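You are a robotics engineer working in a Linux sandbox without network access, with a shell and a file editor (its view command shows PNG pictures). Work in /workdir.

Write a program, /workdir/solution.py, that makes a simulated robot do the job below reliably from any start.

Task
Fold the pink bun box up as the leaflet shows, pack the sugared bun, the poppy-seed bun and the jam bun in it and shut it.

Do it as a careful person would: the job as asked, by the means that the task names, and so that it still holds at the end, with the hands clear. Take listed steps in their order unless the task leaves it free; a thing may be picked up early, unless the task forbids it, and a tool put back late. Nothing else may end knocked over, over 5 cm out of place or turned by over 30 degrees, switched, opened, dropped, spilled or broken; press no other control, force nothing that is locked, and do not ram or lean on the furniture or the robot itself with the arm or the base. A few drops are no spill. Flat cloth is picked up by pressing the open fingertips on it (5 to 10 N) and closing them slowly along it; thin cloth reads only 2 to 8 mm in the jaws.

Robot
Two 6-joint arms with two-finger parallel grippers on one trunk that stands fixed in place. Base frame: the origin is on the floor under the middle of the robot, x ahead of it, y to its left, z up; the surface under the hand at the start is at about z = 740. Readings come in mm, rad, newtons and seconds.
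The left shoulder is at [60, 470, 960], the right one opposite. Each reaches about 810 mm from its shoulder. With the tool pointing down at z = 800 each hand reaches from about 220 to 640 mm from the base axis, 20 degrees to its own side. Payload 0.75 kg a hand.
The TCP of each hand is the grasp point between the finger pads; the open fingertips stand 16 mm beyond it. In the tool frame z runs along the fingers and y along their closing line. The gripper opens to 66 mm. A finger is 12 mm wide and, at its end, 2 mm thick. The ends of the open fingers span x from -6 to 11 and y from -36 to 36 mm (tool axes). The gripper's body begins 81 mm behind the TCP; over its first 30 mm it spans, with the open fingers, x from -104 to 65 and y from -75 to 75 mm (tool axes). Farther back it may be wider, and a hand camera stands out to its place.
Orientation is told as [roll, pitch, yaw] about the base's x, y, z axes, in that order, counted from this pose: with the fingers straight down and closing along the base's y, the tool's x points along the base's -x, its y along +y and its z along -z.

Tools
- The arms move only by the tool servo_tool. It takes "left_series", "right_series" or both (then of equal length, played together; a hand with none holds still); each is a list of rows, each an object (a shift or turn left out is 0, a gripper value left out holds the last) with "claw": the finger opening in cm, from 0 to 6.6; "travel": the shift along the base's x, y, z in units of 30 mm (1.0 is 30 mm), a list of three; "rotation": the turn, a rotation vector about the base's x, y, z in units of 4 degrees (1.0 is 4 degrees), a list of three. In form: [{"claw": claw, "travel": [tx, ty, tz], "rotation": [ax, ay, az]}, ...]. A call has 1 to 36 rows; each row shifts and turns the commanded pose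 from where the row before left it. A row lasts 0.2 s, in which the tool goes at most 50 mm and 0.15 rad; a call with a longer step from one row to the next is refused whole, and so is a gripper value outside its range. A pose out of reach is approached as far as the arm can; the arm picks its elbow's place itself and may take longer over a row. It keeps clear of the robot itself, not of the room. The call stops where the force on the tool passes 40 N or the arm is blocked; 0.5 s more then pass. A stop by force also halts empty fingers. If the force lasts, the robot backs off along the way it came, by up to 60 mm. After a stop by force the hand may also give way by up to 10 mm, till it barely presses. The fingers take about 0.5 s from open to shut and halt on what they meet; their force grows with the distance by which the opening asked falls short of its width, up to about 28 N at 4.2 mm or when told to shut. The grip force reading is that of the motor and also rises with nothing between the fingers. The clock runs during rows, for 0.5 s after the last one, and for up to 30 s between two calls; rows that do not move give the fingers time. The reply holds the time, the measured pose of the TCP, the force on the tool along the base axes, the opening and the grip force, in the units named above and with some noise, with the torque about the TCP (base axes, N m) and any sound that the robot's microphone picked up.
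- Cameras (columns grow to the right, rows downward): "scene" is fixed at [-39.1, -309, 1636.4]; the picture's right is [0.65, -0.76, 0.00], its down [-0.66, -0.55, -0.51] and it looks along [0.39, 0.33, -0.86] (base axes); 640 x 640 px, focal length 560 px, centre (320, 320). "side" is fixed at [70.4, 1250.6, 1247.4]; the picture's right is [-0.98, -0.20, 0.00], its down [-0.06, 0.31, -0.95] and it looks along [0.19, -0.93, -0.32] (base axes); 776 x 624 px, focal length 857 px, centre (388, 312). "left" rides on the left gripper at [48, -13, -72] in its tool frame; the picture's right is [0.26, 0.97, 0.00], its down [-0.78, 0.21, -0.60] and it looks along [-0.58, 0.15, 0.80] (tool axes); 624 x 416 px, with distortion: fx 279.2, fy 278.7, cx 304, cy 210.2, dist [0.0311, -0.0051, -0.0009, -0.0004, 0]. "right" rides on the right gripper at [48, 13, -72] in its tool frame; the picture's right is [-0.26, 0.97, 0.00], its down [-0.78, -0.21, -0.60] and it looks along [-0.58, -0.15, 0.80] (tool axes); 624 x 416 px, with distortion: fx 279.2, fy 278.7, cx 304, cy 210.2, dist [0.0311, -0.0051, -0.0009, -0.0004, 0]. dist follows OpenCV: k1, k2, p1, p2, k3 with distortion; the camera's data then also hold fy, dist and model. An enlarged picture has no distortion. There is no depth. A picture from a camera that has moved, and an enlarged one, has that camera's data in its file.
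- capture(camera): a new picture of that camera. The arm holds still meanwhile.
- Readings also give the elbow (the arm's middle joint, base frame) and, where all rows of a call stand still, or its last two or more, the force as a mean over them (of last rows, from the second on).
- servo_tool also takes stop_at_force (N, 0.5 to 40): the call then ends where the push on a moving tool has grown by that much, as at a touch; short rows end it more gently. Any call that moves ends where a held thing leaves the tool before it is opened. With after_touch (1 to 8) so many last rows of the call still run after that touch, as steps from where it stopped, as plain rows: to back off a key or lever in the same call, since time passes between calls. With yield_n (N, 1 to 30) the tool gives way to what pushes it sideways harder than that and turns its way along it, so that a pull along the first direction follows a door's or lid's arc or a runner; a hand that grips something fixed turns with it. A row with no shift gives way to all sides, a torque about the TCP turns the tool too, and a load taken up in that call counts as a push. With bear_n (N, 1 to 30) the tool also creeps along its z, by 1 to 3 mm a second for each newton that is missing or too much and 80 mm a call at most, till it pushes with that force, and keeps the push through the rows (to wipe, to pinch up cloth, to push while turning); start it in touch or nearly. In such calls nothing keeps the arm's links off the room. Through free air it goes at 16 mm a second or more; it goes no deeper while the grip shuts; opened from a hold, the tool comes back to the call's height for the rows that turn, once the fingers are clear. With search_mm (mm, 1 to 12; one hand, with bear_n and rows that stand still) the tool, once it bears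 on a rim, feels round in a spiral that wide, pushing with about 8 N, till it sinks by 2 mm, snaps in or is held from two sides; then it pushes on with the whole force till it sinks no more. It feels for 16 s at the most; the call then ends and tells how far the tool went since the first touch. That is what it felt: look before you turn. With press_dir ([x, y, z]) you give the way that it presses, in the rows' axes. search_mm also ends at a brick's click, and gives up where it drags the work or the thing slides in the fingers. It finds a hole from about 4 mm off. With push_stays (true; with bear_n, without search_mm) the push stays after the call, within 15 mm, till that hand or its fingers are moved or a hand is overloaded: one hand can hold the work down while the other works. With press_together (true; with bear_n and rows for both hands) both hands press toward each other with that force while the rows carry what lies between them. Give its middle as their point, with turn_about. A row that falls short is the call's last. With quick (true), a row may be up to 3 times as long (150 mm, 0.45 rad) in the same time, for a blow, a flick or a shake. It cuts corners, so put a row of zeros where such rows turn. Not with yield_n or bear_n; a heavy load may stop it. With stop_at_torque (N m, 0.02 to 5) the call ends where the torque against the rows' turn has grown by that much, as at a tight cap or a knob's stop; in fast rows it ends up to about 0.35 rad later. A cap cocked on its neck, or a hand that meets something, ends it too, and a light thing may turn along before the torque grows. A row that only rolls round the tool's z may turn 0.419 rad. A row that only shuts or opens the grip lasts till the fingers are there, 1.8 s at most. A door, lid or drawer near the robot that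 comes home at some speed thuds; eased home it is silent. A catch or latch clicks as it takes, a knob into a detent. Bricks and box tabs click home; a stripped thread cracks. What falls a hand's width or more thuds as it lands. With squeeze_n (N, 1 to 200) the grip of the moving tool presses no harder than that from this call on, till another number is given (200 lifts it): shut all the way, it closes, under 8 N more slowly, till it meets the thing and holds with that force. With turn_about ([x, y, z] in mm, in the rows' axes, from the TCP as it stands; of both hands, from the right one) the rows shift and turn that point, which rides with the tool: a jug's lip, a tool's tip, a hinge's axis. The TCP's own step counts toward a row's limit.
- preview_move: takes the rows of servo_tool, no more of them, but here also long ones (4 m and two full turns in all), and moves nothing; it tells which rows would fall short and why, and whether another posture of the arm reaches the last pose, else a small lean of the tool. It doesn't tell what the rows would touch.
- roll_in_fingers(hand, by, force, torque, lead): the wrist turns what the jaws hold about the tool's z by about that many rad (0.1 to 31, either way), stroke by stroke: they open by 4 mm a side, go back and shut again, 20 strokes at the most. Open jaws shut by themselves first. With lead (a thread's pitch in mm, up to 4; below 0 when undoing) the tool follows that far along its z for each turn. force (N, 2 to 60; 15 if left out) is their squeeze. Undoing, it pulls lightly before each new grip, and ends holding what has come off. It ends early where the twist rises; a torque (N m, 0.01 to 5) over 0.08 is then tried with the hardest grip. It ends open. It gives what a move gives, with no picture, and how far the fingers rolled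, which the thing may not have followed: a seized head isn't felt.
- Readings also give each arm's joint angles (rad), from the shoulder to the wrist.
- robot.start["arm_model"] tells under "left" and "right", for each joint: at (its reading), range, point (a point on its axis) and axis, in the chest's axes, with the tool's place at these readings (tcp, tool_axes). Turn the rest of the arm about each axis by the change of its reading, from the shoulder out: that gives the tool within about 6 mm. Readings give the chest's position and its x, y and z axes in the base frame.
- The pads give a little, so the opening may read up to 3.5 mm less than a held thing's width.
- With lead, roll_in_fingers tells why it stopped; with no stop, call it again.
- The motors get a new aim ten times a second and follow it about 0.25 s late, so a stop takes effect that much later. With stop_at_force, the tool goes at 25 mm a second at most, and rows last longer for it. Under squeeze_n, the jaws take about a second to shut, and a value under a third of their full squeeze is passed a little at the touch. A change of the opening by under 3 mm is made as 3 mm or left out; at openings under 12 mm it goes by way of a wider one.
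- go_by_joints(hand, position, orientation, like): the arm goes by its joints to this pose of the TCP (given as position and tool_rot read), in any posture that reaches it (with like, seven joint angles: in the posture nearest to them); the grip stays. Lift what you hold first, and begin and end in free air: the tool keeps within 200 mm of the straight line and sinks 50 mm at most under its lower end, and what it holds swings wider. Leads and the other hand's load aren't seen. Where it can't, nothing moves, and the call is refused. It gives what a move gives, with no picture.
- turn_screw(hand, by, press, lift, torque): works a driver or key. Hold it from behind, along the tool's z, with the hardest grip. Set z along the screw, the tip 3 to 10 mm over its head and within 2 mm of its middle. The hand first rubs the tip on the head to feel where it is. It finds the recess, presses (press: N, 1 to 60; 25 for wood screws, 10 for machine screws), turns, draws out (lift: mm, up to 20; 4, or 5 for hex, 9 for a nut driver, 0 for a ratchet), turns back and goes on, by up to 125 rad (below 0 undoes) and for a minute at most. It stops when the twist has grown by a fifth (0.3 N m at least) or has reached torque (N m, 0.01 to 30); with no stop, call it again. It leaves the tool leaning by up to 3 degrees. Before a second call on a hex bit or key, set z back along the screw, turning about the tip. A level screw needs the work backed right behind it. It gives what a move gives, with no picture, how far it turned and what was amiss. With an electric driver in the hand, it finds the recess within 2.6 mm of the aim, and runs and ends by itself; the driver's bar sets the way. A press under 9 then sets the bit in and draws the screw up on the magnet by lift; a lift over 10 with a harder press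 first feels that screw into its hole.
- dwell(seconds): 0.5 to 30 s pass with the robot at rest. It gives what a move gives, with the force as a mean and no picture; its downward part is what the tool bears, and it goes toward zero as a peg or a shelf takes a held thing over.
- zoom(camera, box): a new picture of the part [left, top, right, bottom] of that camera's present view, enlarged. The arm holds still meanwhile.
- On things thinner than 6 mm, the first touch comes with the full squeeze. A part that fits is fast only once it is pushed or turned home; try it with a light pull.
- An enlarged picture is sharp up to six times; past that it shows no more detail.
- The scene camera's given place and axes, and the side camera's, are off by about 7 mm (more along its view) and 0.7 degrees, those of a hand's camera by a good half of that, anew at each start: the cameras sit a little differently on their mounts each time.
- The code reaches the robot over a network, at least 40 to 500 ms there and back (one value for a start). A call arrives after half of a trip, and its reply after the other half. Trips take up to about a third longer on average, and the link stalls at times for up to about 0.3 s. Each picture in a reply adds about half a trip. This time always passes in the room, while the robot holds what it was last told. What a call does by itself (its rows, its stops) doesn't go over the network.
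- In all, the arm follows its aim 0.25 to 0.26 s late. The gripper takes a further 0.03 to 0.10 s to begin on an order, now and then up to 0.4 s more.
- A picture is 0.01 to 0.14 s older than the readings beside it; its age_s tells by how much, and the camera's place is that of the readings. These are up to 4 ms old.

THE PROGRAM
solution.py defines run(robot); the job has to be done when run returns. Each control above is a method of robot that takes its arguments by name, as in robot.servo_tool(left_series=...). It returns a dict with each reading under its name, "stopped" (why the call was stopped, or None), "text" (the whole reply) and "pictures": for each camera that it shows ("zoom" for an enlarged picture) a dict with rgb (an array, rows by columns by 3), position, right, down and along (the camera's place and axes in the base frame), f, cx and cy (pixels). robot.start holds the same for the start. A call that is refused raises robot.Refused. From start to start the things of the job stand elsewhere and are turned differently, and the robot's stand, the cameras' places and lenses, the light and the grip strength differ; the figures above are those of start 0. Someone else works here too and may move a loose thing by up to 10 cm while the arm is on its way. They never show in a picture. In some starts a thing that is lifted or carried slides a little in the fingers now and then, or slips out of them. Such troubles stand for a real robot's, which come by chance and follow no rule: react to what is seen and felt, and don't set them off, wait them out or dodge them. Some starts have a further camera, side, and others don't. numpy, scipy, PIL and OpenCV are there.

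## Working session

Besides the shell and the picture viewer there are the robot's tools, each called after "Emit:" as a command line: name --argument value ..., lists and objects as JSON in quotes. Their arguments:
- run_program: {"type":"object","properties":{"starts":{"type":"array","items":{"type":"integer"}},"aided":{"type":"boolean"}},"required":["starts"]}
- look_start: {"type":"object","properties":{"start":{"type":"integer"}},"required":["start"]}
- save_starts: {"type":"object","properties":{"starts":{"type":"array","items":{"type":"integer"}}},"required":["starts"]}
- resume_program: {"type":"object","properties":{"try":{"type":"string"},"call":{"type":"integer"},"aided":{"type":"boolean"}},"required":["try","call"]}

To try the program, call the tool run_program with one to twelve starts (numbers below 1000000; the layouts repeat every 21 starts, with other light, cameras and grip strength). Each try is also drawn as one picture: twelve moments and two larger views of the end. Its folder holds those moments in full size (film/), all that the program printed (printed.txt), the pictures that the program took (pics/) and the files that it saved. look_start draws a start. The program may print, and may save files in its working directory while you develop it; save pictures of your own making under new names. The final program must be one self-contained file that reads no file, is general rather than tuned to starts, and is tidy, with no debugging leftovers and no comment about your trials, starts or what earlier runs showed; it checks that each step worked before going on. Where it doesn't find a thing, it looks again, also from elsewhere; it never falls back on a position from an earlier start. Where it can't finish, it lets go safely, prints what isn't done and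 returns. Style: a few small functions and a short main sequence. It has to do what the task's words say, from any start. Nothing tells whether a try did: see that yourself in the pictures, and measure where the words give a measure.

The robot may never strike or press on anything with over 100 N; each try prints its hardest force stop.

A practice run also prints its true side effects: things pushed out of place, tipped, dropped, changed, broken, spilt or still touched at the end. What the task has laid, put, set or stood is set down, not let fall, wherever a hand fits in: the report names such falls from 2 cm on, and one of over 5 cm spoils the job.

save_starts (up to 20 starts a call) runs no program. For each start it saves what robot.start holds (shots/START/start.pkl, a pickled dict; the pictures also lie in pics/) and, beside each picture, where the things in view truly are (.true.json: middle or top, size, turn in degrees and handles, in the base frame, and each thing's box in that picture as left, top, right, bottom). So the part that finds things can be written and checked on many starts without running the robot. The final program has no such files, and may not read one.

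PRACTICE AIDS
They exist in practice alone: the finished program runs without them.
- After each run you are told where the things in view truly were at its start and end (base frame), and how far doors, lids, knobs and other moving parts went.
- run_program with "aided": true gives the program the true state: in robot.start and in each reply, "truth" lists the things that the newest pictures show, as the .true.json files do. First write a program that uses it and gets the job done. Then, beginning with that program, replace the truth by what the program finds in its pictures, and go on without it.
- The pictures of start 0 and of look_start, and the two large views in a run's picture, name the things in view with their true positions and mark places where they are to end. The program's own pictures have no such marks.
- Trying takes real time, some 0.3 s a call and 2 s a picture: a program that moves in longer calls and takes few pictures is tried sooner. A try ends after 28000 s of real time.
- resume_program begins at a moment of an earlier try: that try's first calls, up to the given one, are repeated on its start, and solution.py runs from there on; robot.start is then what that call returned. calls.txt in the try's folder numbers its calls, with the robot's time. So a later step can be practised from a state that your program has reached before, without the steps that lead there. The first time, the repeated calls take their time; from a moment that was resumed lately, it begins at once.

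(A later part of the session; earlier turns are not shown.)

```bash
cd /workdir && cat dev/rig.py dev/ops.py
```

```text
# ---------------------------------------------------------------- moving about the box

OTHER = {'left': 'right', 'right': 'left'}


class Rig:
    """The hands and the eyes, with the moves that all steps share."""

    def __init__(self, robot):
        self.robot, self.hands = robot, Hands(robot)
        self.arms, self.move, self.eyes = self.hands.arms, self.hands.move, Eyes(self.hands)

    @property
    def box(self):
        return self.eyes.box

    def above(self, name, pose):
        """The pose raised clear of the box's highest edge, and drawn in as far as the arm needs it."""
        arm, top = self.arms[name], self.box.points(EDGE_PANEL, EDGE_POINT)[:, 2].max()
        inward = unit((arm.shoulder - pose.tip) * [1, 1, 0])
        raised = [pose.moved(UP * max(0, top + 30 - pose.tip[2]) + inward * far) for far in range(0, 200, 20)]
        return next((option for option in raised if arm.reaches([option, pose.toward(option, 0.2)])), pose)

    def travel(self, name, pose, back=70, then=()):
        """Go to a pose from above and along the fingers, in a posture that suits the poses to follow."""
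        way = [self.above(name, pose.drawn_back(back)), pose.drawn_back(back), pose]
        posture = self.arms[name].posture([*way, *then], 0)
        if posture is None:
            raise Trouble(f'the {name} hand cannot reach its work')
        self.move({name: self.above(name, self.arms[name].goal)}, step=40)
        self.hands.place(name, way[0], posture)
        self.hands.settle({name: way}, step=30)

    def retreat(self, name, back=80):
        goal = self.arms[name].goal
        self.move({name: [goal.drawn_back(3), goal.drawn_back(back)]})

    def park(self, name):
        self.move({name: self.above(name, self.arms[name].goal)}, step=40)
        self.hands.place(name, Pose(vec(270, 400 * SIDES[name], 1020), DOWNWARD))

    def first_in_reach(self, name, paths):
        """The first of the paths that the arm can follow."""
        for index, path in enumerate(paths):
            if self.arms[name].reaches([path[0].drawn_back(70)] + path):
                return index
        raise Trouble(f'the {name} hand cannot reach its work')

    def look(self, name):
        picture = self.eyes.shoot(name)
        found = self.eyes.track(picture)
        dbg_look(self, picture, found)
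        return found

    def locate(self, name):
        """Look at the box from a hand and from afar, and search for it if it is not where it was."""
        if self.look(name) or self.look('scene'):
            return
        pictures = [self.eyes.shoot('scene'), self.eyes.shoot(name)]
        self.eyes.search(pictures, 112, 40)
        if not any([self.eyes.track(picture) for picture in pictures]):
            raise Trouble('the box is not to be seen')

    def pressing(self, name, box, u, v):
        """The pose in which a hand presses on the flat card, leaning to its own side."""
        inward = -SIDES[name] * box.v
        return Pose(box.at(u, v, CARD + 2.7), aim(between(-UP, inward, 33), inward), 14)

    def hold(self, name, u=22, v=84, push=18):
        pose = self.pressing(name, self.box, u, v * SIDES[name])
        self.travel(name, pose.moved(UP * 6))
        self.move({name: pose.moved(push=-UP * push)}, step=3)

    def drag(self, place, push=7):
        """Slide the box to a place with a hand on either end."""
        start, spots = self.box, {}
        for name, s in SIDES.items():
            options = [(30, v * s) for v in (84, 135, 200, 0)]
            paths = [[self.pressing(name, box, *spot) for box in (start, Box(place, start.angles))] for spot in options]
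            spots[name] = options[self.first_in_reach(name, paths)]
            self.travel(name, self.pressing(name, start, *spots[name]).moved(UP * 6))

        def poses(where, height, force):
            return {name: self.pressing(name, Box(where, start.angles), *spot).moved(UP * height, push=-UP * force)
                    for name, spot in spots.items()}

        def line():
            left, right = (arm.pose().tip for arm in self.arms.values())
            return (left + right) / 2, np.degrees(np.arctan2(*(left - right)[1::-1]))

        self.move(poses(start.place, 0, push), step=3)
        (middle, heading), reached, target = line(), start.place, vec(*place)
        for _ in range(3):
            way = [poses(reached + (target - reached) * k / 6, 0, push) for k in range(1, 7)]
            self.move({name: [step[name] for step in way] for name in spots}, step=8, turn=2)
            now, turn = line()[0], line()[1] - heading
            reached = np.r_[(now + about(UP, turn) @ (start.origin - middle))[:2], start.place[2] + turn]
            log('drag', reached, self.robot.folds())
            if (np.abs(place - reached) < (5, 5, 2)).all():
                break
            target = target + (place - reached)
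        self.move(poses(reached, 8, 0))
        self.move({name: pose.drawn_back(90) for name, pose in poses(reached, 8, 0).items()})
        self.eyes.forget(PLACE, vec(6, 6, 3), reached)
        for name in SIDES:
            self.locate(name)


def survey(rig):
    """Find the blank, and look at it from several sides with each hand to learn where the hands truly are."""
    eyes = rig.eyes
    pictures = [Picture(rig.robot.start['pictures'][name], name, rig.arms.get(name)) for name in ('left', 'right', 'scene')]
    for picture in pictures[:2]:
        eyes.find_fingers(picture, 66)
    eyes.x[PLACE] = 380, 150, 0
    eyes.search(pictures, 256, 64)
    for picture in pictures:
        eyes.track(picture)
    rig.park('right')
    for name, arm in rig.arms.items():
        for u, v, height, swing, lean in ((-90, 0, 170, -25, 10), (-40, 90, 110, -60, 0), (-60, -60, 90, 3, 25),
                                          (-110, 20, 60, -25, 0), (60, 40, 130, -35, -15)):
            spot = rig.box.at(u, v * arm.side, height)
            out = unit((spot - arm.shoulder) * [1, 1, 0])
            views = [[Pose(spot - out * back, about(np.cross(out, UP), lean + min(back / 4, 20))
                           @ about(UP, swing * arm.side) @ DOWNWARD, 66)] for back in range(0, 400, 20)]
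            rig.move({name: views[rig.first_in_reach(name, views)]}, step=45, turn=8)
            rig.look(name)
        rig.park(name)


# ---------------------------------------------------------------- folding

def pinch_path(box, edge, out, bulk, tilt, top):
    """One pad finds a flat flap's edge while the other fingertip presses on the card; then the hand rocks back."""
    out, bulk = box.R @ out, box.R @ bulk

    def tilted(angle):
        return between(out, UP, angle) * 33, aim(between(-UP, out, angle), bulk)

    def finding(angle, gap, height=0, down=0, inward=0):
        half, R = tilted(angle)
        return Pose(box.at(*edge, height) + out * gap - half, R, 66, -UP * down - out * inward)

    def rocking(angle):
        half, R = tilted(angle)
        return Pose(box.at(*edge, CARD) - out * 67 + half, R, 52, -UP * 22)

    return ([finding(-4, 4, 12), finding(-4, 4, 5), finding(-4, 3, 0, 3), finding(-4, -1, 0, 3, 2),
             finding(tilt, -1, 0, 3, 1), finding(tilt, -1, 0, 22)],
            [rocking(angle) for angle in np.arange(tilt + 0.5, 3, 0.5)], [rocking(angle) for angle in np.linspace(6, top, 5)])


def pinch_up(rig, name, crease, edge, bulk, top):
    """Raise a flap's edge off the table."""
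    out, arm = PANELS[crease][2], rig.arms[name]
    rig.travel(name, pinch_path(rig.box, edge, out, bulk, 0, top)[0][0])
    for tilt in (-1.2, -0.6, -1.8, -1.2):
        rig.locate(name)
        find, lift, rock = pinch_path(rig.box, edge, out, bulk, tilt, top)
        rig.hands.settle({name: find[1]})
        rig.move({name: find[2:]}, step=2)
        rig.hands.grip(name, 52, 6); st(rig, 'squeezed', name)
        rig.move({name: lift})
        held = arm.width > 56
        if held:
            rig.move({name: rock}, turn=4, squeeze_n=12); st(rig, 'rocked', name)
            rig.hands.wait(2)
        rig.hands.grip(name, 66)
        rig.move({name: [arm.goal.moved(UP * 8 + rig.box.R @ out * 8), find[0].moved(UP * 40)]})
        rig.eyes.expect(crease, held * (top * 0.55 - 4), 6)
        rig.eyes.loosen(4, 2)
        rig.locate(name); st(rig, 'free', name)
        if rig.box.angles[crease] > 4:
            return
        rig.move({name: find[0]})
    raise Trouble(f'the {crease} does not come up')


def sweep_path(box, crease, edge, bulk, end, leans, pitch):
    """One pad takes a flap's raised edge along and lays the flap over."""
    _, at, out, _ = PANELS[crease]
    length, start = (vec(*edge, 0) - at) @ out, box.angles[crease]
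    hinge, out, bulk = box.at(*(edge - out[:2] * length), CARD / 2), box.R @ out, box.R @ bulk
    below = min((length * sind(start) - 0.5) / sind(84 - leans[0]), 0.3 * length)

    def pad(angle, gap=0, press=0, height=0):
        lean = np.interp(angle, (50, 178), leans)
        R = aim(between(between(-UP, -out, lean), bulk, pitch), bulk)
        outer, along = R[:, 1] * np.sign(R[:, 1] @ out), between(out, UP, angle)
        depth = np.interp(angle, (50 - leans[0], 80 - leans[0], 178), (below, 0.3 * length, 0.42 * length))
        point = hinge + along * length - between(out, UP, max(angle, 84 - lean)) * depth + out * gap
        point[2] = max(point[2], TABLE + 4.9 * abs(R[2, 0]) + 2.3 * abs(outer[2]) + CARD * 2 * angle / 180) + height
        claw = np.interp(angle, (90, 140), (66, 36))
        return Pose(point - outer * claw / 2, R, claw, -along * press)

    return [pad(start, 7, 0, 10), pad(start, 6)] + [pad(a, 0, np.interp(a, (40, 70), (3, 0))) for a in np.linspace(start, end, 14)]


def sweep_over(rig, name, crease, edge, bulk, end=178, hold=1):
    options = (((2, 2), 0), ((2, 30), 0), ((14, 30), 0), ((14, 30), 20), ((20, 45), 22), ((28, 48), 30))
    if crease != 'front':
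        options = options[2:]
    choice = options[rig.first_in_reach(name, [sweep_path(rig.box, crease, edge, bulk, end, *option) for option in options])]
    rig.travel(name, sweep_path(rig.box, crease, edge, bulk, end, *choice)[0])
    rig.locate(name)
    path = sweep_path(rig.box, crease, edge, bulk, end, *choice); log(choice)
    rig.hands.settle({name: path[1]})
    steps(rig, name, path[2:], step=8)
    rig.hands.wait(hold)
    rig.move({name: [pose.moved(UP * 3) for pose in path[:6:-1]] + [path[6].moved(UP * 50)]}, step=15)
    rig.eyes.expect(crease, 90, 8)
    rig.eyes.loosen(2, 1)
    rig.look(name); st(rig, 'done', name)


def straddle(leading, trailing, R):
    """The pose with one pad at a point, and the other so far from it along the closing line (a vector)."""
    return Pose(leading + trailing / 2, R, np.linalg.norm(trailing))


def roll_path(hinge, out, inward, fingers, bulk, radius):
    """One finger sweeps a standing flap round its crease while the other backs the panel that bears it."""
    R = aim(fingers, bulk)
    path = []
    for angle in (-55, -20, 10, 40, 70, 100, 125, 145, 160, 168):
        point = between(out, inward, angle) * np.interp(angle, (100, 160), (radius, 29))
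        behind = np.interp(angle, (100, 160, 176), (14, 4, 1))
        path.append(straddle(hinge + point, -inward * max(point @ inward + behind, 2), R))
    return path


def clamp_pose(box, name):
    inward = -SIDES[name] * box.v
    wall = between(-box.u, UP, box.angles['front'])
    return Pose(box.on('front', -53.5 - 36, 58 * SIDES[name]), aim(between(-wall, inward, 33), inward), 30)


def clamp_front(rig, name):
    """Take the standing front wall between the fingers and press it on the table."""
    rig.travel(name, clamp_pose(rig.box, name).drawn_back(45))
    rig.locate(name)
    pose = clamp_pose(rig.box, name)
    rig.hands.settle({name: pose})
    rig.hands.grip(name, 0)
    rig.move({name: pose.moved(claw=0, push=-UP * 10)}); st(rig, 'clamped', name)


def roll_ear(rig, side):
    def paths():
        box = rig.box
        out, inward = box.v * SIDES[side], box.turns[NAMES.index('front')][:, 2]
        hinge = box.on('front', -53.5 - 28, 103.5 * SIDES[side])
        return [roll_path(hinge, out, inward, between(-between(-box.u, UP, box.angles['front']), -out, lean), -out, 29)
                for lean in (28, 38)]

    choice = rig.first_in_reach(side, paths())
    rig.travel(side, paths()[choice][0].drawn_back(45))
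    rig.locate(side)
    path = paths()[choice]; log(choice)
    rig.hands.settle({side: path[0]})
    steps(rig, side, path[1:], step=10)
    rig.move({side: [path[-1].moved(rig.box.u * 20, 66), path[-1].moved(rig.box.u * 20 + UP * 60, 66)]})
    rig.eyes.expect(f'{side} front ear', 92, 8)
    rig.eyes.loosen(2, 1)
    rig.look(side); st(rig, 'done', side)


def crank_pose(box, angle):
    """The jaws hold the left back ear and carry it round the back wall's crease, pressing the box on the table."""
    point = box.folded({'back': angle, 'left back ear': 90}).on('left back ear', 53.5 + 9, 103.5 + 40)
    R = aim(between(-UP, box.u, np.interp(angle, (0, 56, 75), (-32, 24, 26))), -box.u)
    down, back = np.interp(angle, (0, 8, 30, 60), (12, 22, 12, 9)), np.interp(angle, (0, 8, 30), (0, 4, 0))
    return Pose(point, R, 0, -UP * down - box.u * back)


def raise_back(rig):
    rig.travel('left', crank_pose(rig.box, 0).moved(UP * 45, 50), 15)
    rig.locate('left')
    box, angle = rig.box, 89
    path = [crank_pose(box, a) for a in np.linspace(0, angle, 12)]
    rig.hands.settle({'left': [path[0].moved(UP * 30, 36), path[0].moved(claw=30)]})
    rig.hands.grip('left', 0); st(rig, 'gripped', 'left')
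    steps(rig, 'left', path, step=4)
    rig.eyes.expect('left back ear', 90, 3)
    rig.eyes.expect('back', 88, 3)
    rig.eyes.loosen(2, 1)
    for _ in range(4):
        rig.look('scene')
        short = 89.5 - rig.box.angles['back']; log('back seen', rig.box.angles['back'], true_back(rig))
        if abs(short) < 1.2:
            return
        angle += short
        rig.move({'left': crank_pose(box, angle)})
        rig.eyes.expect('back', 89.5, 3)


def rim_path(box, side, rows):
    """Rows: the outer fingertip (outward from the side wall's crease, height), pitch, opening, push down and inward."""
    out, path = box.v * SIDES[side], []
    for far, height, lean, pitch, claw, *push in rows:
        R = aim(between(between(-UP, -out, lean), box.u, pitch), box.u)
        pose = straddle(box.at(6, 105.7 * SIDES[side], height) + out * far, between(-out, UP, lean) * claw, R)
        path.append(pose.moved(push=-UP * push[0] - out * push[1]) if push else pose)
    return path


INNER_SWEEP = [(138, 16, 25, 0, 0), (137, 3, 25, 0, 0), (125, 3, 25, 0, 0), (121, 15, 25, 0, 0), (114, 30, 25, 3, 0), (99, 45, 25, 6, 0),
               (83, 49, 25, 8, 0), (68, 48, 25, 12, 0), (51, 43, 25, 16, 0), (39, 31, 25, 18, 0), (33, 17, 25, 18, 0), (31, 7, 25, 18, 0, 2, 0)]


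def crease_inner(rig, side):
    """Lay the inner wall over, so that it stays standing."""
    rig.travel(side, rim_path(rig.box, side, INNER_SWEEP)[0].moved(UP * 60, 66), 30)
    rig.locate(side)
    path = rim_path(rig.box, side, INNER_SWEEP)
    rig.hands.settle({side: [path[0].moved(UP * 30), path[1]]})
    steps(rig, side, path[2:], step=8, turn=4)
    rig.hands.wait(5)
    rig.move({side: [pose.moved() for pose in path[-2:5:-1]] + [path[6].moved(UP * 50, 66)]}, step=12)
    rig.eyes.expect(f'{side} inner', 92, 6)
    rig.eyes.expect(f'{side} top', 9, 2)


def crease_outer(rig, side):
    """Wedge a fingertip under the outer wall's end and lift it once, so that it stays off the table."""
    def pose(angle, radius, press=0, down=0):
        far, height = radius * cosd(angle), 1.3 + radius * sind(angle)
        return wall_pose(rig.box, side, -1, 6, far, height, 38, 0, 0, down + press * sind(angle), press * cosd(angle))

    rig.hands.settle({side: [pose(0, 78).moved(UP * 75), pose(0, 78).moved(UP * 25), pose(0, 77).moved(UP * 3)]})
    steps(rig, side, [pose(0, 76, 0, 4)], step=2)
    steps(rig, side, [pose(0, 67, 0, 3), pose(0, 66, 5, 3)], step=2)
    steps(rig, side, [pose(2, 66, 5), pose(6, 66, 5), pose(12, 66, 4)], step=2)
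    steps(rig, side, [pose(angle, 64, 3) for angle in range(22, 80, 11)], step=6)
    rig.hands.wait(1)
    rig.move({side: [pose(60, 66), pose(40, 72), pose(25, 85), pose(25, 85).moved(UP * 75)]}, step=12)
    rig.eyes.expect(f'{side} outer', 30, 12)
    rig.look(side); st(rig, 'outer', side)


def wall_pose(box, side, finger, u, far, height, lean, roll, yaw=0, down=0, inward=0):
    """The open hand comes from outside a side wall, with the corner of its upper (1) or lower (-1) finger at a point."""
    out = box.v * SIDES[side]
    ahead, along = between(-out, box.u, yaw), between(box.u, out, yaw)
    above = between(ahead, UP, lean)
    bulk = between(along, above, roll)
    corner = between(above, -along, roll) * 33 - bulk * 4.9 * min(roll / 20, 1)
    point = box.at(u, 105.7 * SIDES[side], height) + out * far
    return Pose(point - corner * finger, aim(between(-UP, ahead, lean), bulk), 66, -UP * down - out * inward)


# The outer wall's angle, the lower fingertip's distance from its crease and from its face, the hand's lean and roll.
WALL_RISE = [(18, 85, 1, 54, 0), (18, 58, 1, 54, 0), (30, 55, 1, 57, 0), (40, 55, 1, 57, 5), (50, 53, 1, 57, 18), (60, 51, 1, 60, 30),
             (70, 48, 1, 64, 40), (80, 46, 1, 67, 48), (90, 45, 1, 70, 53)]


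def rise_path(box, side):
    return [wall_pose(box, side, -1, 18, along * cosd(angle) + gap * sind(angle),
                      CARD / 2 + along * sind(angle) - gap * cosd(angle), lean, roll)
            for angle, along, gap, lean, roll in WALL_RISE]


# The upper fingertip's place (outward from the crease, height), the hand's yaw, its push down and inward.
TOP_TOUCH = [(-8, 68, -1, 0, 0), (-8, 65, 0, 6, 0)]
TOP_BEND = [(-9, 65, 7, 12, 1), (-10, 64, 9, 17, 3), (-12, 63, 10, 20, 4), (-13, 62, 10, 24, 3), (-13, 61, 10, 28, 2)]
TOP_KEEP = [(-13, 63, 7, 14, 2), (-12, 64, 3, 9, 1)]
TOP_AFRESH = [(-11, 66, 2, 0, 0), (-11, 70, 2, 0, 0), (-11, 65, 2, 2, 0), (-11, 64, 2, 7, 1)]
TOP_LOCK = [(-11, 63, 4, 15, 3), (-12, 62, 7, 21, 3), (-12, 62, 9, 25, 2), (-13, 61, 10, 29, 1), (-13, 61, 10, 33, 1), (-13, 61, 10, 37, 1)]


def top_path(box, side, rows):
    """The upper finger's edge presses on the wall's top while the lower finger backs the wall."""
    return [wall_pose(box, side, 1, -38, far, height, 65, 60, *rest) for far, height, *rest in rows]


def home_path(box, side):
    """From inside the box, the shut fingers swing the inner wall down against the ears."""
    out = box.v * SIDES[side]
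    R = aim(between(between(-UP, out, 40), box.u, 6), -box.u)
    return [Pose(box.at(3, 105.7 * SIDES[side], height) + out * far, R, 0, out * push) for far, height, push in
            ((-52, 90, 0), (-48, 64, 0), (-42, 42, 0), (-30, 26, 1), (-22, 20, 0), (-14, 14, 1), (-7, 12, 3), (-4, 12, 4))]


def raise_wall(rig, side):
    path = rise_path(rig.box, side)
    rig.travel(side, path[0].drawn_back(30).moved(UP * 30), 20, path + top_path(rig.box, side, TOP_BEND))
    rig.locate(side)
    path = rise_path(rig.box, side)
    rig.hands.settle({side: path[:2]}, step=10)
    steps(rig, side, path[2:], step=6, turn=4)


def lock_wall(rig, side):
    far, box = OTHER[side], rig.box
    steps(rig, side, top_path(box, side, TOP_TOUCH + TOP_BEND), step=3, turn=4)
    rig.move({side: top_path(box, side, TOP_KEEP)}, step=3)
    rig.hands.grip(far, 34); st(rig, 'let go', side)
    rig.retreat(far, 90)
    path = home_path(box, side)
    rig.travel(far, path[0], 40, path)
    steps(rig, far, path[1:5], step=6)
    rig.hands.heard = ''
    for _ in range(2):
        steps(rig, side, top_path(box, side, TOP_AFRESH), step=3)
        steps(rig, far, path[5:], step=3)
        for pose, pusher in zip(top_path(box, side, TOP_LOCK), (7, 7, 6, 5, 5, 5)):
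            rig.move({side: pose, far: path[pusher]}, step=3)
            rig.hands.wait(1.5); st(rig, 'press', side)
            if 'click' in rig.hands.heard:
                return
        rig.move({far: path[4], side: top_path(box, side, TOP_KEEP[-1:])}, step=5)


def leave_locked(rig, side):
    far, inward = OTHER[side], -rig.box.v * SIDES[side]
    rig.move({far: rig.arms[far].goal.moved(inward * 25 + UP * 10)})
    rig.retreat(far, 90)
    goal = rig.arms[side].goal
    rig.move({side: [goal.moved(), goal.moved(UP * 15), goal.moved(UP * 15).drawn_back(60)]}, step=8)
    for crease in ('outer', 'top', 'inner', 'back ear', 'front ear'):
        rig.eyes.expect(f'{side} {crease}', 90, 1)
    rig.eyes.expect('back', 87, 2)
    rig.eyes.loosen(5, 3)


def wall_grip(box, side, claw):
    return Pose(box.at(-12, 102.8 * SIDES[side], 42), aim(between(-UP, box.u, 15), -box.u), claw)


def take_wall(rig, name, side, push=0):
    """Take a locked side wall between the fingers."""
    rig.travel(name, wall_grip(rig.box, side, 50).drawn_back(50), 30)
    rig.locate(name)
    pose = wall_grip(rig.box, side, 40)
    rig.hands.settle({name: pose})
    rig.hands.grip(name, 0)
    rig.move({name: pose.moved(claw=0, push=-UP * push)}); st(rig, 'gripped', name)


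def leave_wall(rig, name):
    rig.move({name: rig.arms[name].goal.moved()})
    rig.hands.grip(name, 40)
    rig.retreat(name, 70)


def carry(rig, place):
    """Slide the box to a place by its right wall."""
    take_wall(rig, 'left', 'right')
    start = rig.box
    path = [wall_grip(Box(start.place + (place - start.place) * k / 4, start.angles), 'right', 0) for k in range(1, 5)]
    rig.hands.settle({'left': path}, step=10, turn=3)
    rig.eyes.forget(PLACE, vec(4, 4, 3), place); st(rig, 'carried', 'left')
    leave_wall(rig, 'left')
    rig.locate('left')
```

```bash
cd /workdir && cat dev/lid.py dev/dbg.py s5.py s7.py 2>/dev/null || (cat dev/s5.py dev/s7.py); cat b.sh mk.sh short.sh; cat /tmp/e.py
```

```text
# ---------------------------------------------------------------- packing

BUN_RADIUS, BUN_HEIGHT = 25.5, 24
# Each bun's place in the box, with the hand's pitch and its lean away from the nearer side wall.
BUN_PLACES = {'sugared': (-6, 54, 5, 13), 'poppy-seed': (14, 0, 16, 0), 'jam': (-6, -54, 5, -13)}


def bun_pose(centre, box, kind, claw, yaw=0):
    pitch, lean = BUN_PLACES[kind][2:]
    R = about(UP, yaw) @ aim(between(between(-UP, box.v, lean), box.u, pitch), -box.u)
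    return Pose(centre + R[:, 2] * 2, R, claw)


def pack_bun(rig, kind, centre):
    name, box = 'right', rig.box
    arm = rig.arms[name]
    yaws = (0, 25, -25, 50)
    yaw = yaws[rig.first_in_reach(name, [[bun_pose(centre, box, kind, 66, yaw)] for yaw in yaws])]
    pose = bun_pose(centre, box, kind, 66, yaw)
    rig.travel(name, pose.moved(UP * 60), 20)
    rig.hands.settle({name: pose}, step=10)
    rig.hands.grip(name, 0, 3.5); st(rig, 'bun', name); log(rig.robot.last['right_grip_force'])
    rig.hands.wait(1); st(rig, 'bun', name); log(rig.robot.last['right_grip_force'])
    down = bun_pose(box.at(*BUN_PLACES[kind][:2], CARD + BUN_HEIGHT / 2 + 1), box, kind, 0)
    if rig.move({name: [pose.moved(UP * 20, 0), pose.moved(UP * 50, 0), Pose(box.at(-18, -180, 92), down.R, 0), down.moved(UP * 80 - box.u * 12)]}, step=15, turn=5):
        rig.hands.grip(name, 66)
        return False
    st(rig, 'over', name)
    rig.hands.settle({name: [down.moved(UP * 55), down.moved(UP * 6)]}, step=10)
    rig.move({name: down}, step=3); st(rig, 'down', name)
    rig.hands.grip(name, arm.width + 8)
    rig.move({name: [down.moved(UP * 30, arm.goal.claw), down.moved(UP * 90 - box.u * 12, arm.goal.claw)]}, step=10)
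    rig.look(name); st(rig, 'out', name)
    rig.move({name: Pose(box.at(-18, -180, 110), down.R, 66)}, step=35)
    return True


# ---------------------------------------------------------------- shutting

def wing_path(box, side):
    out, lid = box.v * SIDES[side], box.turns[NAMES.index('lid')]
    hinge = box.on('lid', 115.4 + 70, 98 * SIDES[side])
    return roll_path(hinge, out, lid[:, 2], between(-lid[:, 0], -out, 80), lid[:, 0], 42)


def roll_wing(rig, side):
    path = wing_path(rig.box, side)
    rig.travel(side, path[0].drawn_back(45), 20, path + [lid_clamp(rig.box, side, a) for a in (0, 30, 60)])
    rig.locate(side)
    path = wing_path(rig.box, side)
    rig.hands.settle({side: path[0]})
    steps(rig, side, path[1:], step=10)


LEAN = -6
def clamp_lid(rig, side):
    """Take the upright lid between the fingers, past its flat wing, and press the box on the table."""
    def pose(claw, angle=0):
        box = rig.box.folded({'lid': angle})
        return Pose(box.on('lid', 115.4 + 92, 84 * SIDES[side]), wing_path(box, side)[0].R, claw)

    rig.travel(side, pose(50).drawn_back(85), 20, wing_path(rig.box, side))
    rig.locate(side)
    rig.hands.settle({side: pose(40)})
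    rig.hands.grip(side, 0)
    rig.move({side: [pose(0, LEAN), pose(0, LEAN).moved(push=-UP * 6)]}, step=5); st(rig, 'lid held', side)
    rig.eyes.expect('lid', LEAN, 3)


def lid_clamp(box, side, angle, push=0):
    """The jaws hold the lid with its wing laid against it, and press the box on the table."""
    box = box.folded({'lid': angle})
    lid = box.turns[NAMES.index('lid')]
    return Pose(box.on('lid', 115.4 + 70, 70 * SIDES[side], 2), wing_path(box, side)[0].R, 0, -lid[:, 0] * push)


def tuck_pose(box, lid, tuck, gap=0):
    """The shut fingers touch the tuck's outer face."""
    box, R = box.folded({'lid': lid, 'tuck': tuck}), aim(between(-UP, box.u, 11), -box.u)
    normal = -box.turns[NAMES.index('tuck')][:, 2]
    return Pose(box.on('tuck', 220 + 38, -10, -CARD / 2 - gap - 4.9 * abs(normal @ R[:, 0])), R, 0, -normal * tuck / 50)


def lid_press(box, lid, gap=0, push=0):
    box, R = box.folded({'lid': lid}), aim(between(-UP, box.u, 11), -box.u)
    return Pose(box.on('lid', 115.4 + 88, 0, -CARD / 2 - gap), R, 0, -UP * push)


TUCK_IN = [(52, angle) for angle in range(0, 114, 14)] + [(52, 118), (56, 118), (60, 118), (64, 116), (68, 112)]


# ---------------------------------------------------------------- dev only
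import pickle, time
from PIL import Image
np.set_printoptions(precision=1, suppress=True, linewidth=220)
LOG = open('log.txt', 'w')
def log(*a): print(*a, file=LOG, flush=True)
QUIET = ('.png', 'stops so far', 'stopped in row', 'taken', 'joints allow', 'of its own')
SHORT = {'front wall': 'front', 'back wall': 'back', 'tuck flap': 'tuck'}
SHOW = []; DIG = [0]
class Spy:
    """Wraps the robot, keeps the truth."""
    def __init__(s, robot):
        s._r = robot; s.start = robot.start; s.Refused = robot.Refused; s.truth = {}; s.n = 0; s.calls = 0; s.t = 0; s.fresh = []; s.note(robot.start)
    def note(s, r):
        s.t = r.get('time', s.t)
        if 'truth' in r: s.fresh = []
        for t in r.get('truth', []):
            k = t['name'].replace('pink bun box', '').strip() or 'box'
            k = SHORT.get(k, k).replace('outer wall', 'outer').replace('wall top', 'top').replace('inner wall', 'inner').replace('lid wing', 'wing')
            s.truth[k] = t; s.fresh.append(k)
        for l in r.get('text', '').split('\n'):
            if l.strip() and not l.startswith(('left_', 'right_', 'time', 'chest', 'truth', '[', '{')) and not any(w in l for w in QUIET) or any(w in l.lower() for w in ('click', 'sound', 'hear')): log('  TEXT', s.t, l[:300])
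        for k in r:
            if not k.startswith(('left', 'right', 'chest', 'time', 'text', 'truth', 'pictures', 'stopped', 'arm_model', 'taken')) and 'times' not in k: log('  KEY', k, str(r[k])[:100])
        if r.get('stopped'): log('  STOP', s.t, str(r['stopped'])[:150])
        if 'left_position' in r: s.last = r
        return r
    def __getattr__(s, k):
        def f(**kw):
            s.calls += 1
            return s.note(getattr(s._r, k)(**kw))
        return f
    def folds(s):
        b = s.truth.get('box')
        if not b: return ''
        ab = lambda k: ''.join(w[0] for w in k.split()) if ' ' in k else k
        return f"{b['centre']} {b['yaw'] + 90:.0f} t{b['tilt']} " + ' '.join(f"{ab(k)}{'' if k in s.fresh else '?'}={s.truth[k]['now']:.{DIG[0]}f}" for k in CREASES if k in s.truth and abs(s.truth[k]['now']) > 0.6 and (not SHOW or ab(k) in SHOW))
    def save(s, name, rgb):
        s.n += 1; Image.fromarray(rgb).save(f'v{s.n:02d}_{name}.png')
    def snap(s, name, p=None, half=200, cam=None):
        cam = cam or CAM[0]
        c = s.start['pictures'].get(cam) if 'pictures' in s.start else None
        if c is None:
            if not hasattr(s, '_' + cam) or callable(getattr(s, '_' + cam)): s.__dict__['_' + cam] = s.capture(camera=cam)['pictures'][cam]
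            c = s.__dict__['_' + cam]
        d = np.array(p) - c['position']; z = d @ c['along']; k = half * c['f'] / z; Hh, W = c['rgb'].shape[:2]
        u, v = c['cx'] + c['f'] * (d @ c['right']) / z, c['cy'] + c['f'] * (d @ c['down']) / z
        b = [int(max(0, u - k)), int(max(0, v - k * .75)), int(min(W, u + k)), int(min(Hh, v + k * .75))]
        s.save(name, s.zoom(camera=cam, box=b)['pictures']['zoom']['rgb'])
def overlay(E, pic):
    im = pic.rgb.copy(); box = E.box; view = E.view(pic)
    for i, (_, _, _, o) in enumerate(PANELS.values()):
        P = box.points(np.full(len(o), i), np.c_[o, np.zeros(len(o))])
        if ((P - view[0]) @ view[1][:, 2]).min() > 20: cv2.polylines(im, [np.round(pic.project(P, view) * 8).astype(np.int32)], True, (0, 255, 255), 1, cv2.LINE_AA, 3)
    return im
def st(rig, tag, *hs):
    b = rig.box; out = []
    for h in hs:
        a = rig.arms[h]; p = a.pose()
        out.append(f"{h[0]} tip{(p.tip - b.origin) @ b.R} off{(p.tip - a.goal.tip) @ b.R} F{a.force @ b.R} w{a.width}")
    log(f'{tag} t={rig.robot.t:.0f}', *out, '|', rig.robot.folds())
SAVE_LOOKS = [False]
def ab(k): return ''.join(w[0] for w in k.split()) if ' ' in k else k
def dbg_look(rig, pic, found):
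    if not found or SAVE_LOOKS[0]:
        b = rig.box
        log('   look', pic.camera, found, rig.eyes.good, '/', rig.eyes.shown, b.place, ' '.join(f'{ab(k)}={a:.0f}' for k, a in b.angles.items() if abs(a) > 1.5))
        if not found or SAVE_LOOKS[0] > 1: rig.robot.save('look', overlay(rig.eyes, pic))
FINE = [False]; CAM = ['side']
def steps(rig, name, path, snaps=(), **kw):
    if not FINE[0]:
        stop = rig.move({name: path}, **kw); st(rig, 'path', name); return stop
    rig.robot.capture(camera='scene')
    for i, p in enumerate(path):
        stop = rig.move({name: p}, **kw); st(rig, f' {i}', name)
        if i in snaps or (FINE[0] is not True and i in FINE[0]): rig.robot.snap(f'p{i}', p.tip + UP * 20, 120); rig.robot.capture(camera='scene')
        if stop: return stop
def true_back(rig):
    T = rig.robot.truth
    for k, v in (('right wing', 0), ('left wing', 0), ('lid', 0)):
        if k in rig.robot.fresh:
            w = (vec(*T[k]['centre']) - vec(*T['box']['centre'])) @ about(UP, T['box']['yaw'] + 90)
            return round(90 - np.degrees(np.arctan2(w[0] - 53.5, w[2])), 1)
def cheat(rig):
    for c in ('scene', 'side'): rig.robot.capture(camera=c)
    T = rig.robot.truth
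    for k in CREASES:
        if k in T and abs(T[k]['now'] - rig.box.angles[k]) > 4 and k in rig.robot.fresh: log('CHEAT', k, T[k]['now'], round(rig.box.angles[k])); rig.eyes.expect(k, T[k]['now'], 1.5)
    b = T['box']; p = vec(*b['centre'][:2], b['yaw'] + 90)
    if np.abs(p - rig.box.place).max() > 4: log('CHEAT place', p, rig.box.place); rig.eyes.forget(PLACE, vec(2, 2, 1), p)
    log('TRUE', rig.robot.folds())
def checkpoint(rig, name):
    cheat(rig)
    rig.hands.take(rig.robot.dwell(seconds=0.5))
    state = dict(name=name, calls=rig.robot.calls, eyes={k: v for k, v in vars(rig.eyes).items() if k not in ('hands', 'robot')}, truth=rig.robot.truth,
                 rig={k: v for k, v in vars(rig).items() if k not in ('hands', 'robot', 'arms', 'move', 'eyes')},
                 arms={n: {**vars(a), 'goal': vars(a.goal)} for n, a in rig.arms.items()})
    pickle.dump(state, open(f'ck_{name}.pkl', 'wb')); log('CHECKPOINT', name, rig.robot.calls)
def stages(robot, steps, until=None):
    import base64, traceback
    robot = Spy(robot); rig = Rig(robot); names = [n for n, _ in steps]; first = 0
    if RESUME:
        state = pickle.loads(base64.b64decode(RESUME)); first = names.index(state['name']) + 1
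        vars(rig.eyes).update(state['eyes']); vars(rig).update(state['rig']); robot.calls = state['calls']; robot.truth = state['truth']
        for n, a in rig.arms.items(): vars(a).update(state['arms'][n]); a.goal = Pose(**a.goal)
    try:
        for n, f in steps[first:]:
            log('==', n); f(rig); checkpoint(rig, n)
            if n == until: break
    except Exception:
        log(traceback.format_exc()[-700:])
        try: robot.snap('fail', rig.box.at(0, 0, 70), 260)
        except Exception: pass
    return rig
RESUME = None

X, Y = vec(1, 0, 0), vec(0, 1, 0)
def s_survey(rig):
    survey(rig)
    for _ in range(2):
        if abs(rig.box.place[2]) > 4 or abs(rig.box.place[1] - Y0) > 10: rig.drag(vec(345, Y0, 0)); st(rig, 'dragged', 'left')
    rig.park('right')
def s_pinch(rig):
    SAVE_LOOKS[0] = 1
    pinch_up(rig, 'left', 'left inner', (0, 231), X, 35)
    pinch_up(rig, 'left', 'left back ear', (79, 151.8), X, 38)
    pinch_up(rig, 'left', 'right back ear', (79, -151.8), X, 38)
    pinch_up(rig, 'left', 'right inner', (0, -231), X, 35)
    pinch_up(rig, 'left', 'front', (-114.7, 22), Y, 28)
def s_front(rig):
    SAVE_LOOKS[0] = 1
    rig.hold('right', 26, 76, 26)
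    sweep_over(rig, 'left', 'front', (-114.7, 22), Y, 158, 8)
def s_lbe(rig):
    sweep_over(rig, 'left', 'left back ear', (79, 151.8), X, 163)
def s_rbe(rig):
    SAVE_LOOKS[0] = 1
    rig.retreat('right'); rig.retreat('left', 30)
    rig.hold('left', 26, 76, 26)
    sweep_over(rig, 'right', 'right back ear', (79, -151.8), X, 163)
def s_rfe(rig):
    SAVE_LOOKS[0] = 1
    rig.retreat('right', 60); rig.retreat('left', 90)
    clamp_front(rig, 'left')
    roll_ear(rig, 'right')
def s_crank(rig):
    rig.hands.grip('left', 30); rig.retreat('left'); rig.park('right')
    raise_back(rig)
def s_rwall(rig):
    FINE[0] = (11, 14, 16)
    CAM[0] = 'scene'
    assert rig.robot.truth['back']['now'] > 80
    roll_wall(rig, 'right')
    rig.robot.snap('right', rig.box.at(0, 0, 60), 200)
Y0 = 190
STEPS = [('survey', s_survey), ('pinch', s_pinch), ('front', s_front), ('lbe', s_lbe), ('rbe', s_rbe), ('rfe', s_rfe), ('crank', s_crank),
 ('rwall', s_rwall)]
def run(robot):
    stages(robot, STEPS)
def s_prep(rig):
    rig.hands.grip('left', 30); rig.retreat('left'); rig.hold('left', 8, 76, 26)
    crease_inner(rig, 'right')
def s_outer(rig):
    crease_outer(rig, 'right')
def s_crank(rig):
    rig.retreat('left'); rig.park('right')
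    raise_back(rig)
def s_rise(rig): raise_wall(rig, 'right')
def s_lock(rig):
    CAM[0] = 'scene'; FINE[0] = False
    lock_wall(rig, 'right')
def s_free(rig):
    g = rig.arms['left'].goal; rig.move({'left': g.moved(rig.box.v * 25 + UP * 10)}); rig.retreat('left', 90)
    g = rig.arms['right'].goal; rig.move({'right': [g.moved(), g.moved(UP * 15), g.moved(UP * 15).drawn_back(60)]}, step=8)
STEPS[-2:] = [('prep', s_prep), ('outer', s_outer), ('crank', s_crank), ('rise', s_rise), ('lock', s_lock), ('free', s_free)]
SHOW[:] = 'back rbe rfe ro rt ri'.split(); DIG[0] = 1

def s_carry(rig):
    SAVE_LOOKS[0] = 1; SHOW[:] = 'back front lbe lfe lo lt li'.split(); DIG[0] = 0
    for k, a in (('back', 85), ('right outer', 89.6), ('right top', 91), ('right inner', 89), ('right back ear', 89.5), ('right front ear', 89.5)): rig.eyes.expect(k, a, 0.5)
    rig.eyes.loosen(5, 3)
    rig.park('right')
    carry(rig, vec(350, 55, 0)); rig.park('left')
    take_wall(rig, 'right', 'right', 18)
def s_lfe(rig):
    SAVE_LOOKS[0] = 1; SHOW[:] = 'back front lbe lfe lo lt li'.split(); DIG[0] = 0
    roll_ear(rig, 'left')
def s_linner(rig):
    SAVE_LOOKS[0] = 1; SHOW[:] = 'back front lbe lfe lo lt li'.split(); DIG[0] = 0
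    crease_inner(rig, 'left'); crease_outer(rig, 'left')
def s_lrise(rig):
    SAVE_LOOKS[0] = 1; SHOW[:] = 'back front lbe lfe lo lt li'.split(); DIG[0] = 0
    raise_wall(rig, 'left')
def s_llock(rig):
    SAVE_LOOKS[0] = 1; SHOW[:] = 'back front lbe lfe lo lt li'.split(); DIG[0] = 1
    lock_wall(rig, 'left')
STEPS += [('carry', s_carry), ('lfe', s_lfe), ('linner', s_linner), ('lrise', s_lrise), ('llock', s_llock)]
def s_lfree(rig):
    SAVE_LOOKS[0] = 1; SHOW[:] = 'back front lid tuck lw rw'.split(); DIG[0] = 0
    leave_locked(rig, 'left'); rig.park('left'); rig.locate('right')
def s_buns(rig):
    SAVE_LOOKS[0] = 1; SHOW[:] = 'back front lid tuck lw rw'.split(); DIG[0] = 0
    for kind in BUN_PLACES:
        for _ in range(3):
            if pack_bun(rig, kind, vec(*rig.robot.truth[kind + ' bun']['centre'])): break
            rig.robot.capture(camera='right')
        log({k: (t['centre'], t['tilt']) for k, t in rig.robot.truth.items() if 'bun' in k})
STEPS += [('lfree', s_lfree), ('buns', s_buns)]
def s_rwing(rig):
    SAVE_LOOKS[0] = 1; SHOW[:] = 'back front lid tuck lw rw'.split(); DIG[0] = 0
    rig.park('right')
    clamp_lid(rig, 'left')
    FINE[0] = True; CAM[0] = 'scene'
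    roll_wing(rig, 'right')
    rig.hands.grip('right', 0)
    rig.move({'right': lid_clamp(rig.box, 'right', LEAN, 6)}); st(rig, 'clamp', 'right')
    rig.eyes.expect('right wing', 172, 2)
STEPS += [('rwing', s_rwing)]

def s_lwing(rig):
    SAVE_LOOKS[0] = 1; SHOW[:] = 'back front lid tuck lw rw'.split(); DIG[0] = 0
    rig.move({'left': rig.arms['left'].goal.moved()}); rig.hands.grip('left', 40); rig.retreat('left', 85)
    FINE[0] = False
    roll_wing(rig, 'left')
    rig.hands.wait(4)
    goal = rig.arms['left'].goal
    rig.move({'left': [goal.moved(-rig.box.u * 15, 50), goal.moved(-rig.box.u * 24 + rig.box.v * 20, 66), goal.moved(-rig.box.u * 24 + rig.box.v * 90, 66)]}, step=10)
    rig.eyes.expect('left wing', 92, 6); rig.look('left'); st(rig, 'lw', 'left')
def s_tuck(rig):
    SAVE_LOOKS[0] = 1; SHOW[:] = 'back front lid tuck lw rw'.split(); DIG[0] = 0
    box = rig.box; FINE[0] = False
    steps(rig, 'right', [lid_clamp(box, 'right', a) for a in (LEAN, 10, 25, 40, 52)], step=8, turn=4)
    rig.eyes.expect('lid', 51, 3); rig.eyes.expect('back', 91, 1); rig.eyes.loosen(6, 3)
    path = [tuck_pose(box, *row) for row in TUCK_IN]
    rig.travel('left', tuck_pose(box, 52, 0, 25).moved(UP * 20), 20, path)
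    rig.locate('left'); box = rig.box
    rig.robot.capture(camera='scene')
    for i, row in enumerate(TUCK_IN):
        pose = tuck_pose(box, *row)
        rig.move({'left': pose, 'right': lid_clamp(box, 'right', row[0]).moved(push=-pose.push)}, step=8, turn=4); i > 5 and st(rig, f'{row}', 'left', 'right')
        if i in (9, 13): rig.robot.snap(f't{i}', box.at(-30, 0, 80), 150, 'side'); rig.robot.capture(camera='scene')
STEPS += [('lwing', s_lwing), ('tuck', s_tuck)]

def s_shut(rig):
    SAVE_LOOKS[0] = 2; SHOW[:] = 'back front lid tuck lw rw'.split(); DIG[0] = 1
    box = rig.box; goal = rig.arms['left'].goal
    rig.move({'left': [goal.moved(-box.u * 15), goal.moved(-box.u * 25 + UP * 60), lid_press(box, 68, 50)], 'right': rig.arms['right'].goal.moved()}, step=12)
    rig.eyes.expect('lid', 67, 3); rig.eyes.expect('tuck', 105, 5); rig.eyes.loosen(8, 4)
    rig.locate('left'); box = rig.box; st(rig, 'off', 'left', 'right')
    rig.move({'left': lid_press(box, box.angles['lid'], 1)}, step=8); st(rig, 'on', 'left', 'right')
    rig.hands.grip('right', 12); st(rig, 'open', 'left', 'right')
    rig.robot.capture(camera='scene')
    goal = rig.arms['right'].goal
    for far in (15, 30, 45, 90):
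        rig.move({'right': goal.drawn_back(far)}, step=8); st(rig, 'back', 'left', 'right')
    for a, push in ((72, 0), (78, 1), (84, 2), (89, 3), (90, 5), (90, 8)):
        rig.move({'left': lid_press(box, a, 0, push)}, step=4); st(rig, f'{a}', 'left')
    rig.hands.wait(10); st(rig, 'held', 'left')
    rig.move({'left': [lid_press(box, 90, 5), lid_press(box, 90, 80)]}, step=10); st(rig, 'off', 'left')
    rig.hands.wait(10); st(rig, 'off', 'left')
    rig.robot.snap('shut', box.at(0, 0, 60), 150, 'side')
STEPS += [('shut', s_shut)]
#!/bin/bash
cat dev/s5.py dev/s7.py > /tmp/s.py; ./mk.sh /tmp/s.py "$@"
#!/bin/bash
# mk.sh experiment.py [run-folder checkpoint]
cat dev/core.py dev/eye.py dev/rig.py dev/ops.py dev/lid.py dev/dbg.py $1 > solution.py
if [ -n "$2" ]; then python3 - "$2" "$3" <<'P'
import sys,base64,glob,re
d=glob.glob(f'runs/{sys.argv[1]}*')[0];b=open(f'{d}/ck_{sys.argv[2]}.pkl','rb').read()
open('solution.py','a').write(f"\nRESUME = {base64.b64encode(b)!r}\n")
print(d,[l for l in open(d+'/log.txt') if l.startswith(f'CHECKPOINT {sys.argv[2]} ')])
P
fi
python3 -m py_compile solution.py
#!/bin/bash
d=$(ls -d runs/* | sort | tail -1); echo $d
sed -E 's/ (xx)\??=-?[0-9]+//g; s/\.0([],])/\1/g; s/ +/ /g' $d/log.txt | grep -v "${X:-look}\|KEY" | cut -c1-${W:-200}
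ls $d/v*.png >/dev/null 2>&1 && python3 mont.py "$@" $d/v*.png
def s_survey(rig):
    SAVE_LOOKS[0] = 1
    survey(rig); log('TRUE', rig.robot.folds())
    for _ in range(2):
        if (np.abs(rig.box.place - (347, 190, 0)) > (8, 10, 4)).any(): rig.drag(vec(347, 190, 0)); st(rig, 'dragged', 'left')
    rig.park('right'); rig.park('left')
    rig.robot.snap('towel', vec(350, 400, 760), 200, 'scene')
def run(robot):
    stages(robot, [('survey', s_survey)])
```

```bash
cd /workdir && sed -n 1,32p dev/eye.py; cat dev/off.py dev/lay.py dev/plan.py
```

```text
# ---------------------------------------------------------------- the box

# The blank's own frame: u runs from the front wall to the lid, v to the left.
# Each panel: parent, a point of its crease, the way it extends from there, and its outline (for v >= 0).
MIDDLE_PANELS = {
    'base': (None, (0, 0), (1, 0), [(53.5, 0), (53.5, 105.7), (-53.5, 105.7), (-53.5, 0)]),
    'front': ('base', (-53.5, 0), (-1, 0), [(-53.5, 0), (-53.5, 103.5), (-114.7, 103.5), (-114.7, 10.6), (-111, 9.9),
                                            (-107.3, 7.5), (-104.9, 4), (-104.1, 0)]),
    'back': ('base', (53.5, 0), (1, 0), [(115.4, 0), (115.4, 103.5), (53.5, 103.5), (53.5, 0)]),
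    'lid': ('back', (115.4, 0), (1, 0), [(220, 0), (220, 98), (115.4, 98), (115.4, 0)]),
    'tuck': ('lid', (220, 0), (1, 0), [(276, 0), (276, 73), (274.4, 80.5), (269.5, 87), (262.5, 91.3), (255, 93),
                                       (220, 93), (220, 0)]),
}
SIDE_PANELS = {
    'wing': ('lid', 98, [(215, 98), (195.5, 150.6), (162.3, 150.6), (149, 142.6), (137.5, 133.5), (128.2, 123.5),
                         (121.8, 113.5), (118.9, 106), (117, 98)]),
    'back ear': ('back', 103.5, [(113.4, 103.5), (112, 126.5), (97.5, 151.8), (61, 151.8), (55.3, 148.5), (55.3, 103.5)]),
    'front ear': ('front', 103.5, [(-55.3, 103.5), (-55.3, 148.5), (-61, 151.8), (-97.5, 151.8), (-112, 126.5),
                                   (-113.4, 103.5)]),
    'outer': ('base', 105.7, [(53.8, 105.7), (53.8, 167.8), (-53.8, 167.8), (-53.8, 105.7)]),
    'top': ('outer', 167.8, [(51, 167.8), (51, 172.9), (-51, 172.9), (-51, 167.8)]),
    'inner': ('top', 172.9, [(50.8, 172.9), (48, 231), (38, 231), (36.5, 232.8), (20, 232.8), (18, 231), (-18, 231),
                             (-20, 232.8), (-36.5, 232.8), (-38, 231), (-48, 231), (-50.8, 172.9)]),
}
SIDES = {'left': 1, 'right': -1}
CARD = 1.8


def panel_table():
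    panels = {name: (parent, vec(*at, 0), vec(*out, 0), np.array(half + [(u, -v) for u, v in half[-2:0:-1]], float))
for f in ('core','eye','rig','ops','lid','geo'): exec(open(f'/workdir/dev/{f}.py').read())
np.set_printoptions(precision=1, suppress=True, linewidth=220)
A=arms();flat=dict.fromkeys(CREASES,0)
import json,glob
def things(n):
    T={}
    for f in sorted(glob.glob(f'/workdir/shots/{n}/pics/*.true.json')):
        d=json.load(open(f)); d=d if isinstance(d,list) else d['things']
        for t in d: T[t['name']]=t
    return T
exec(open('/workdir/dev/off.py').read()); exec(open('/workdir/dev/lay.py').read())
X,Y=vec(1,0,0),vec(0,1,0)
def press(name,box,u,v): return Rig.pressing(None,name,box,u,v*SIDES[name])
def pinch(b,crease,edge,bulk,top): return sum(pinch_path(b,edge,PANELS[crease][2],bulk,-1.2,top),[])[::3]
SW=(((2, 2), 0), ((2, 30), 0), ((14, 30), 0), ((14, 30), 20), ((20, 45), 22), ((28, 48), 30))
def ear(b,side,lean):
    out,inward=b.v*SIDES[side],b.turns[NAMES.index('front')][:,2]
    return roll_path(b.on('front',-81.5,103.5*SIDES[side]),out,inward,between(-UP,-out,lean),-out,29)
def outer(b,side): return [wall_pose(b,side,-1,6,r*cosd(a),1.3+r*sind(a),38,0) for a,r in((0,78),(0,66),(40,64),(77,64),(25,85))]
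def side_ops(b,side,far):
    return {side[0]+'fe':(side,[ear(b,side,l) for l in(28,38)]),side[0]+'inner':(side,[rim_path(b,side,INNER_SWEEP)]),side[0]+'outer':(side,[outer(b,side)]),
     side[0]+'rise':(side,[rise_path(b,side)+top_path(b,side,TOP_TOUCH+TOP_BEND)]),side[0]+'home':(far,[home_path(b,side)])}
def stage1(place):
    f=Box(place,flat); b=f.folded({'front':90}); r=f.folded({'front':12,'left back ear':17,'right back ear':17})
    ops={'p_lbe':('left',[pinch(f,'left back ear',(79,151.8),X,38)]),'p_rbe':('left',[pinch(f,'right back ear',(79,-151.8),X,38)]),
     'p_ri_L':('left',[pinch(f,'right inner',(0,-231),X,35)]),'p_ri_R':('right',[pinch(f,'right inner',(0,-231),X,35)]),'p_front':('left',[pinch(f,'front',(-114.7,22),Y,28)]),
     'holdR':('right',[[press('right',f,26,76)]]),'holdL':('left',[[press('left',f,26,76)]]),
     's_front':('left',[sweep_path(r,'front',(-114.7,22),Y,158,*o) for o in SW]),'s_lbe':('left',[sweep_path(r,'left back ear',(79,151.8),X,163,*o) for o in SW[2:]]),
     's_rbe':('right',[sweep_path(r,'right back ear',(79,-151.8),X,163,*o) for o in SW[2:]]),'clampF':('left',[[clamp_pose(b,'left')]]),
     'crank':('left',[[crank_pose(b,a) for a in np.linspace(0,92,8)]]),**side_ops(b,'right','left'),'carry':('left',[[wall_grip(b,'right',0)]])}
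    return ops
def stage2(place):
    b=Box(place,{**flat,'front':90,'back':88}); f=b
    ops={'takeR':('right',[[wall_grip(b,'right',0)]]),'carry':('left',[[wall_grip(b,'right',0)]]),'p_li':('left',[pinch(f,'left inner',(0,231),-X,35)]),**side_ops(b,'left','right')}
    for k in BUN_PLACES: ops[k[:3]]=('right',[[bun_pose(b.at(*BUN_PLACES[k][:2],h),b,k,0) for h in (100,14)]])
    ops['rwing']=('right',[wing_path(b,'right')+[lid_clamp(b,'right',a) for a in(0,30,68)]]); ops['lwing']=('left',[wing_path(b,'left')])
    ops['tuck']=('left',[[tuck_pose(b,*r) for r in TUCK_IN]+[lid_press(b,68,50),lid_press(b,90)]])
    return ops
PTS={s:np.vstack(list(hand_parts(66,s).values())) for s in(1,-1)}
def stand(name,path):
    g=1e9
    for p in path:
        S=np.vstack([surface(q,2) for q in hand_parts(p.claw,SIDES[name]).values()])@p.R.T+p.tip; g=min(g,np.maximum(S[:,0]-152,S[:,2]-882).min())
    return g
def fails(ops):
    out=[]
    for k,(name,paths) in ops.items():
        ok=[i for i,p in enumerate(paths) if A[name].reaches([p[0].drawn_back(45)]+p)]
        if not ok: out.append(k)
        elif ok[0]: out.append(f'({k}{ok[0]})')
    return out
def platter(n):
    T=things(n); B=np.array([T[k+' bun']['centre'][:2] for k in BUN_PLACES]); a=unit(B[0]-B[2]); return B,B.mean(0),a
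def clear(n,P):
    B,c,a=platter_cache[n]; d=P[:,:2]-c; l=np.abs(np.c_[d@a,d@vec(-a[1],a[0])])-(110,32)
    g=np.maximum(np.linalg.norm(np.maximum(l,0),axis=1)-20,P[:,2]-750).min()
    return min(g,np.maximum(np.linalg.norm(P[:,None,:2]-B,axis=2).min(1)-25.5,P[:,2]-774).min())
platter_cache={n:platter(n) for n in range(20)}
_S={}
def cloud(name,path):
    out=[]
    for p in path:
        k=(name,round(p.claw))
        if k not in _S: _S[k]=np.vstack([surface(q,3) for q in hand_parts(p.claw,SIDES[name]).values()])
        W=_S[k]@p.R.T+p.tip; out.append(W[W[:,2]<800])
    return np.vstack(out+[np.array([[0,900,900.]])])
```

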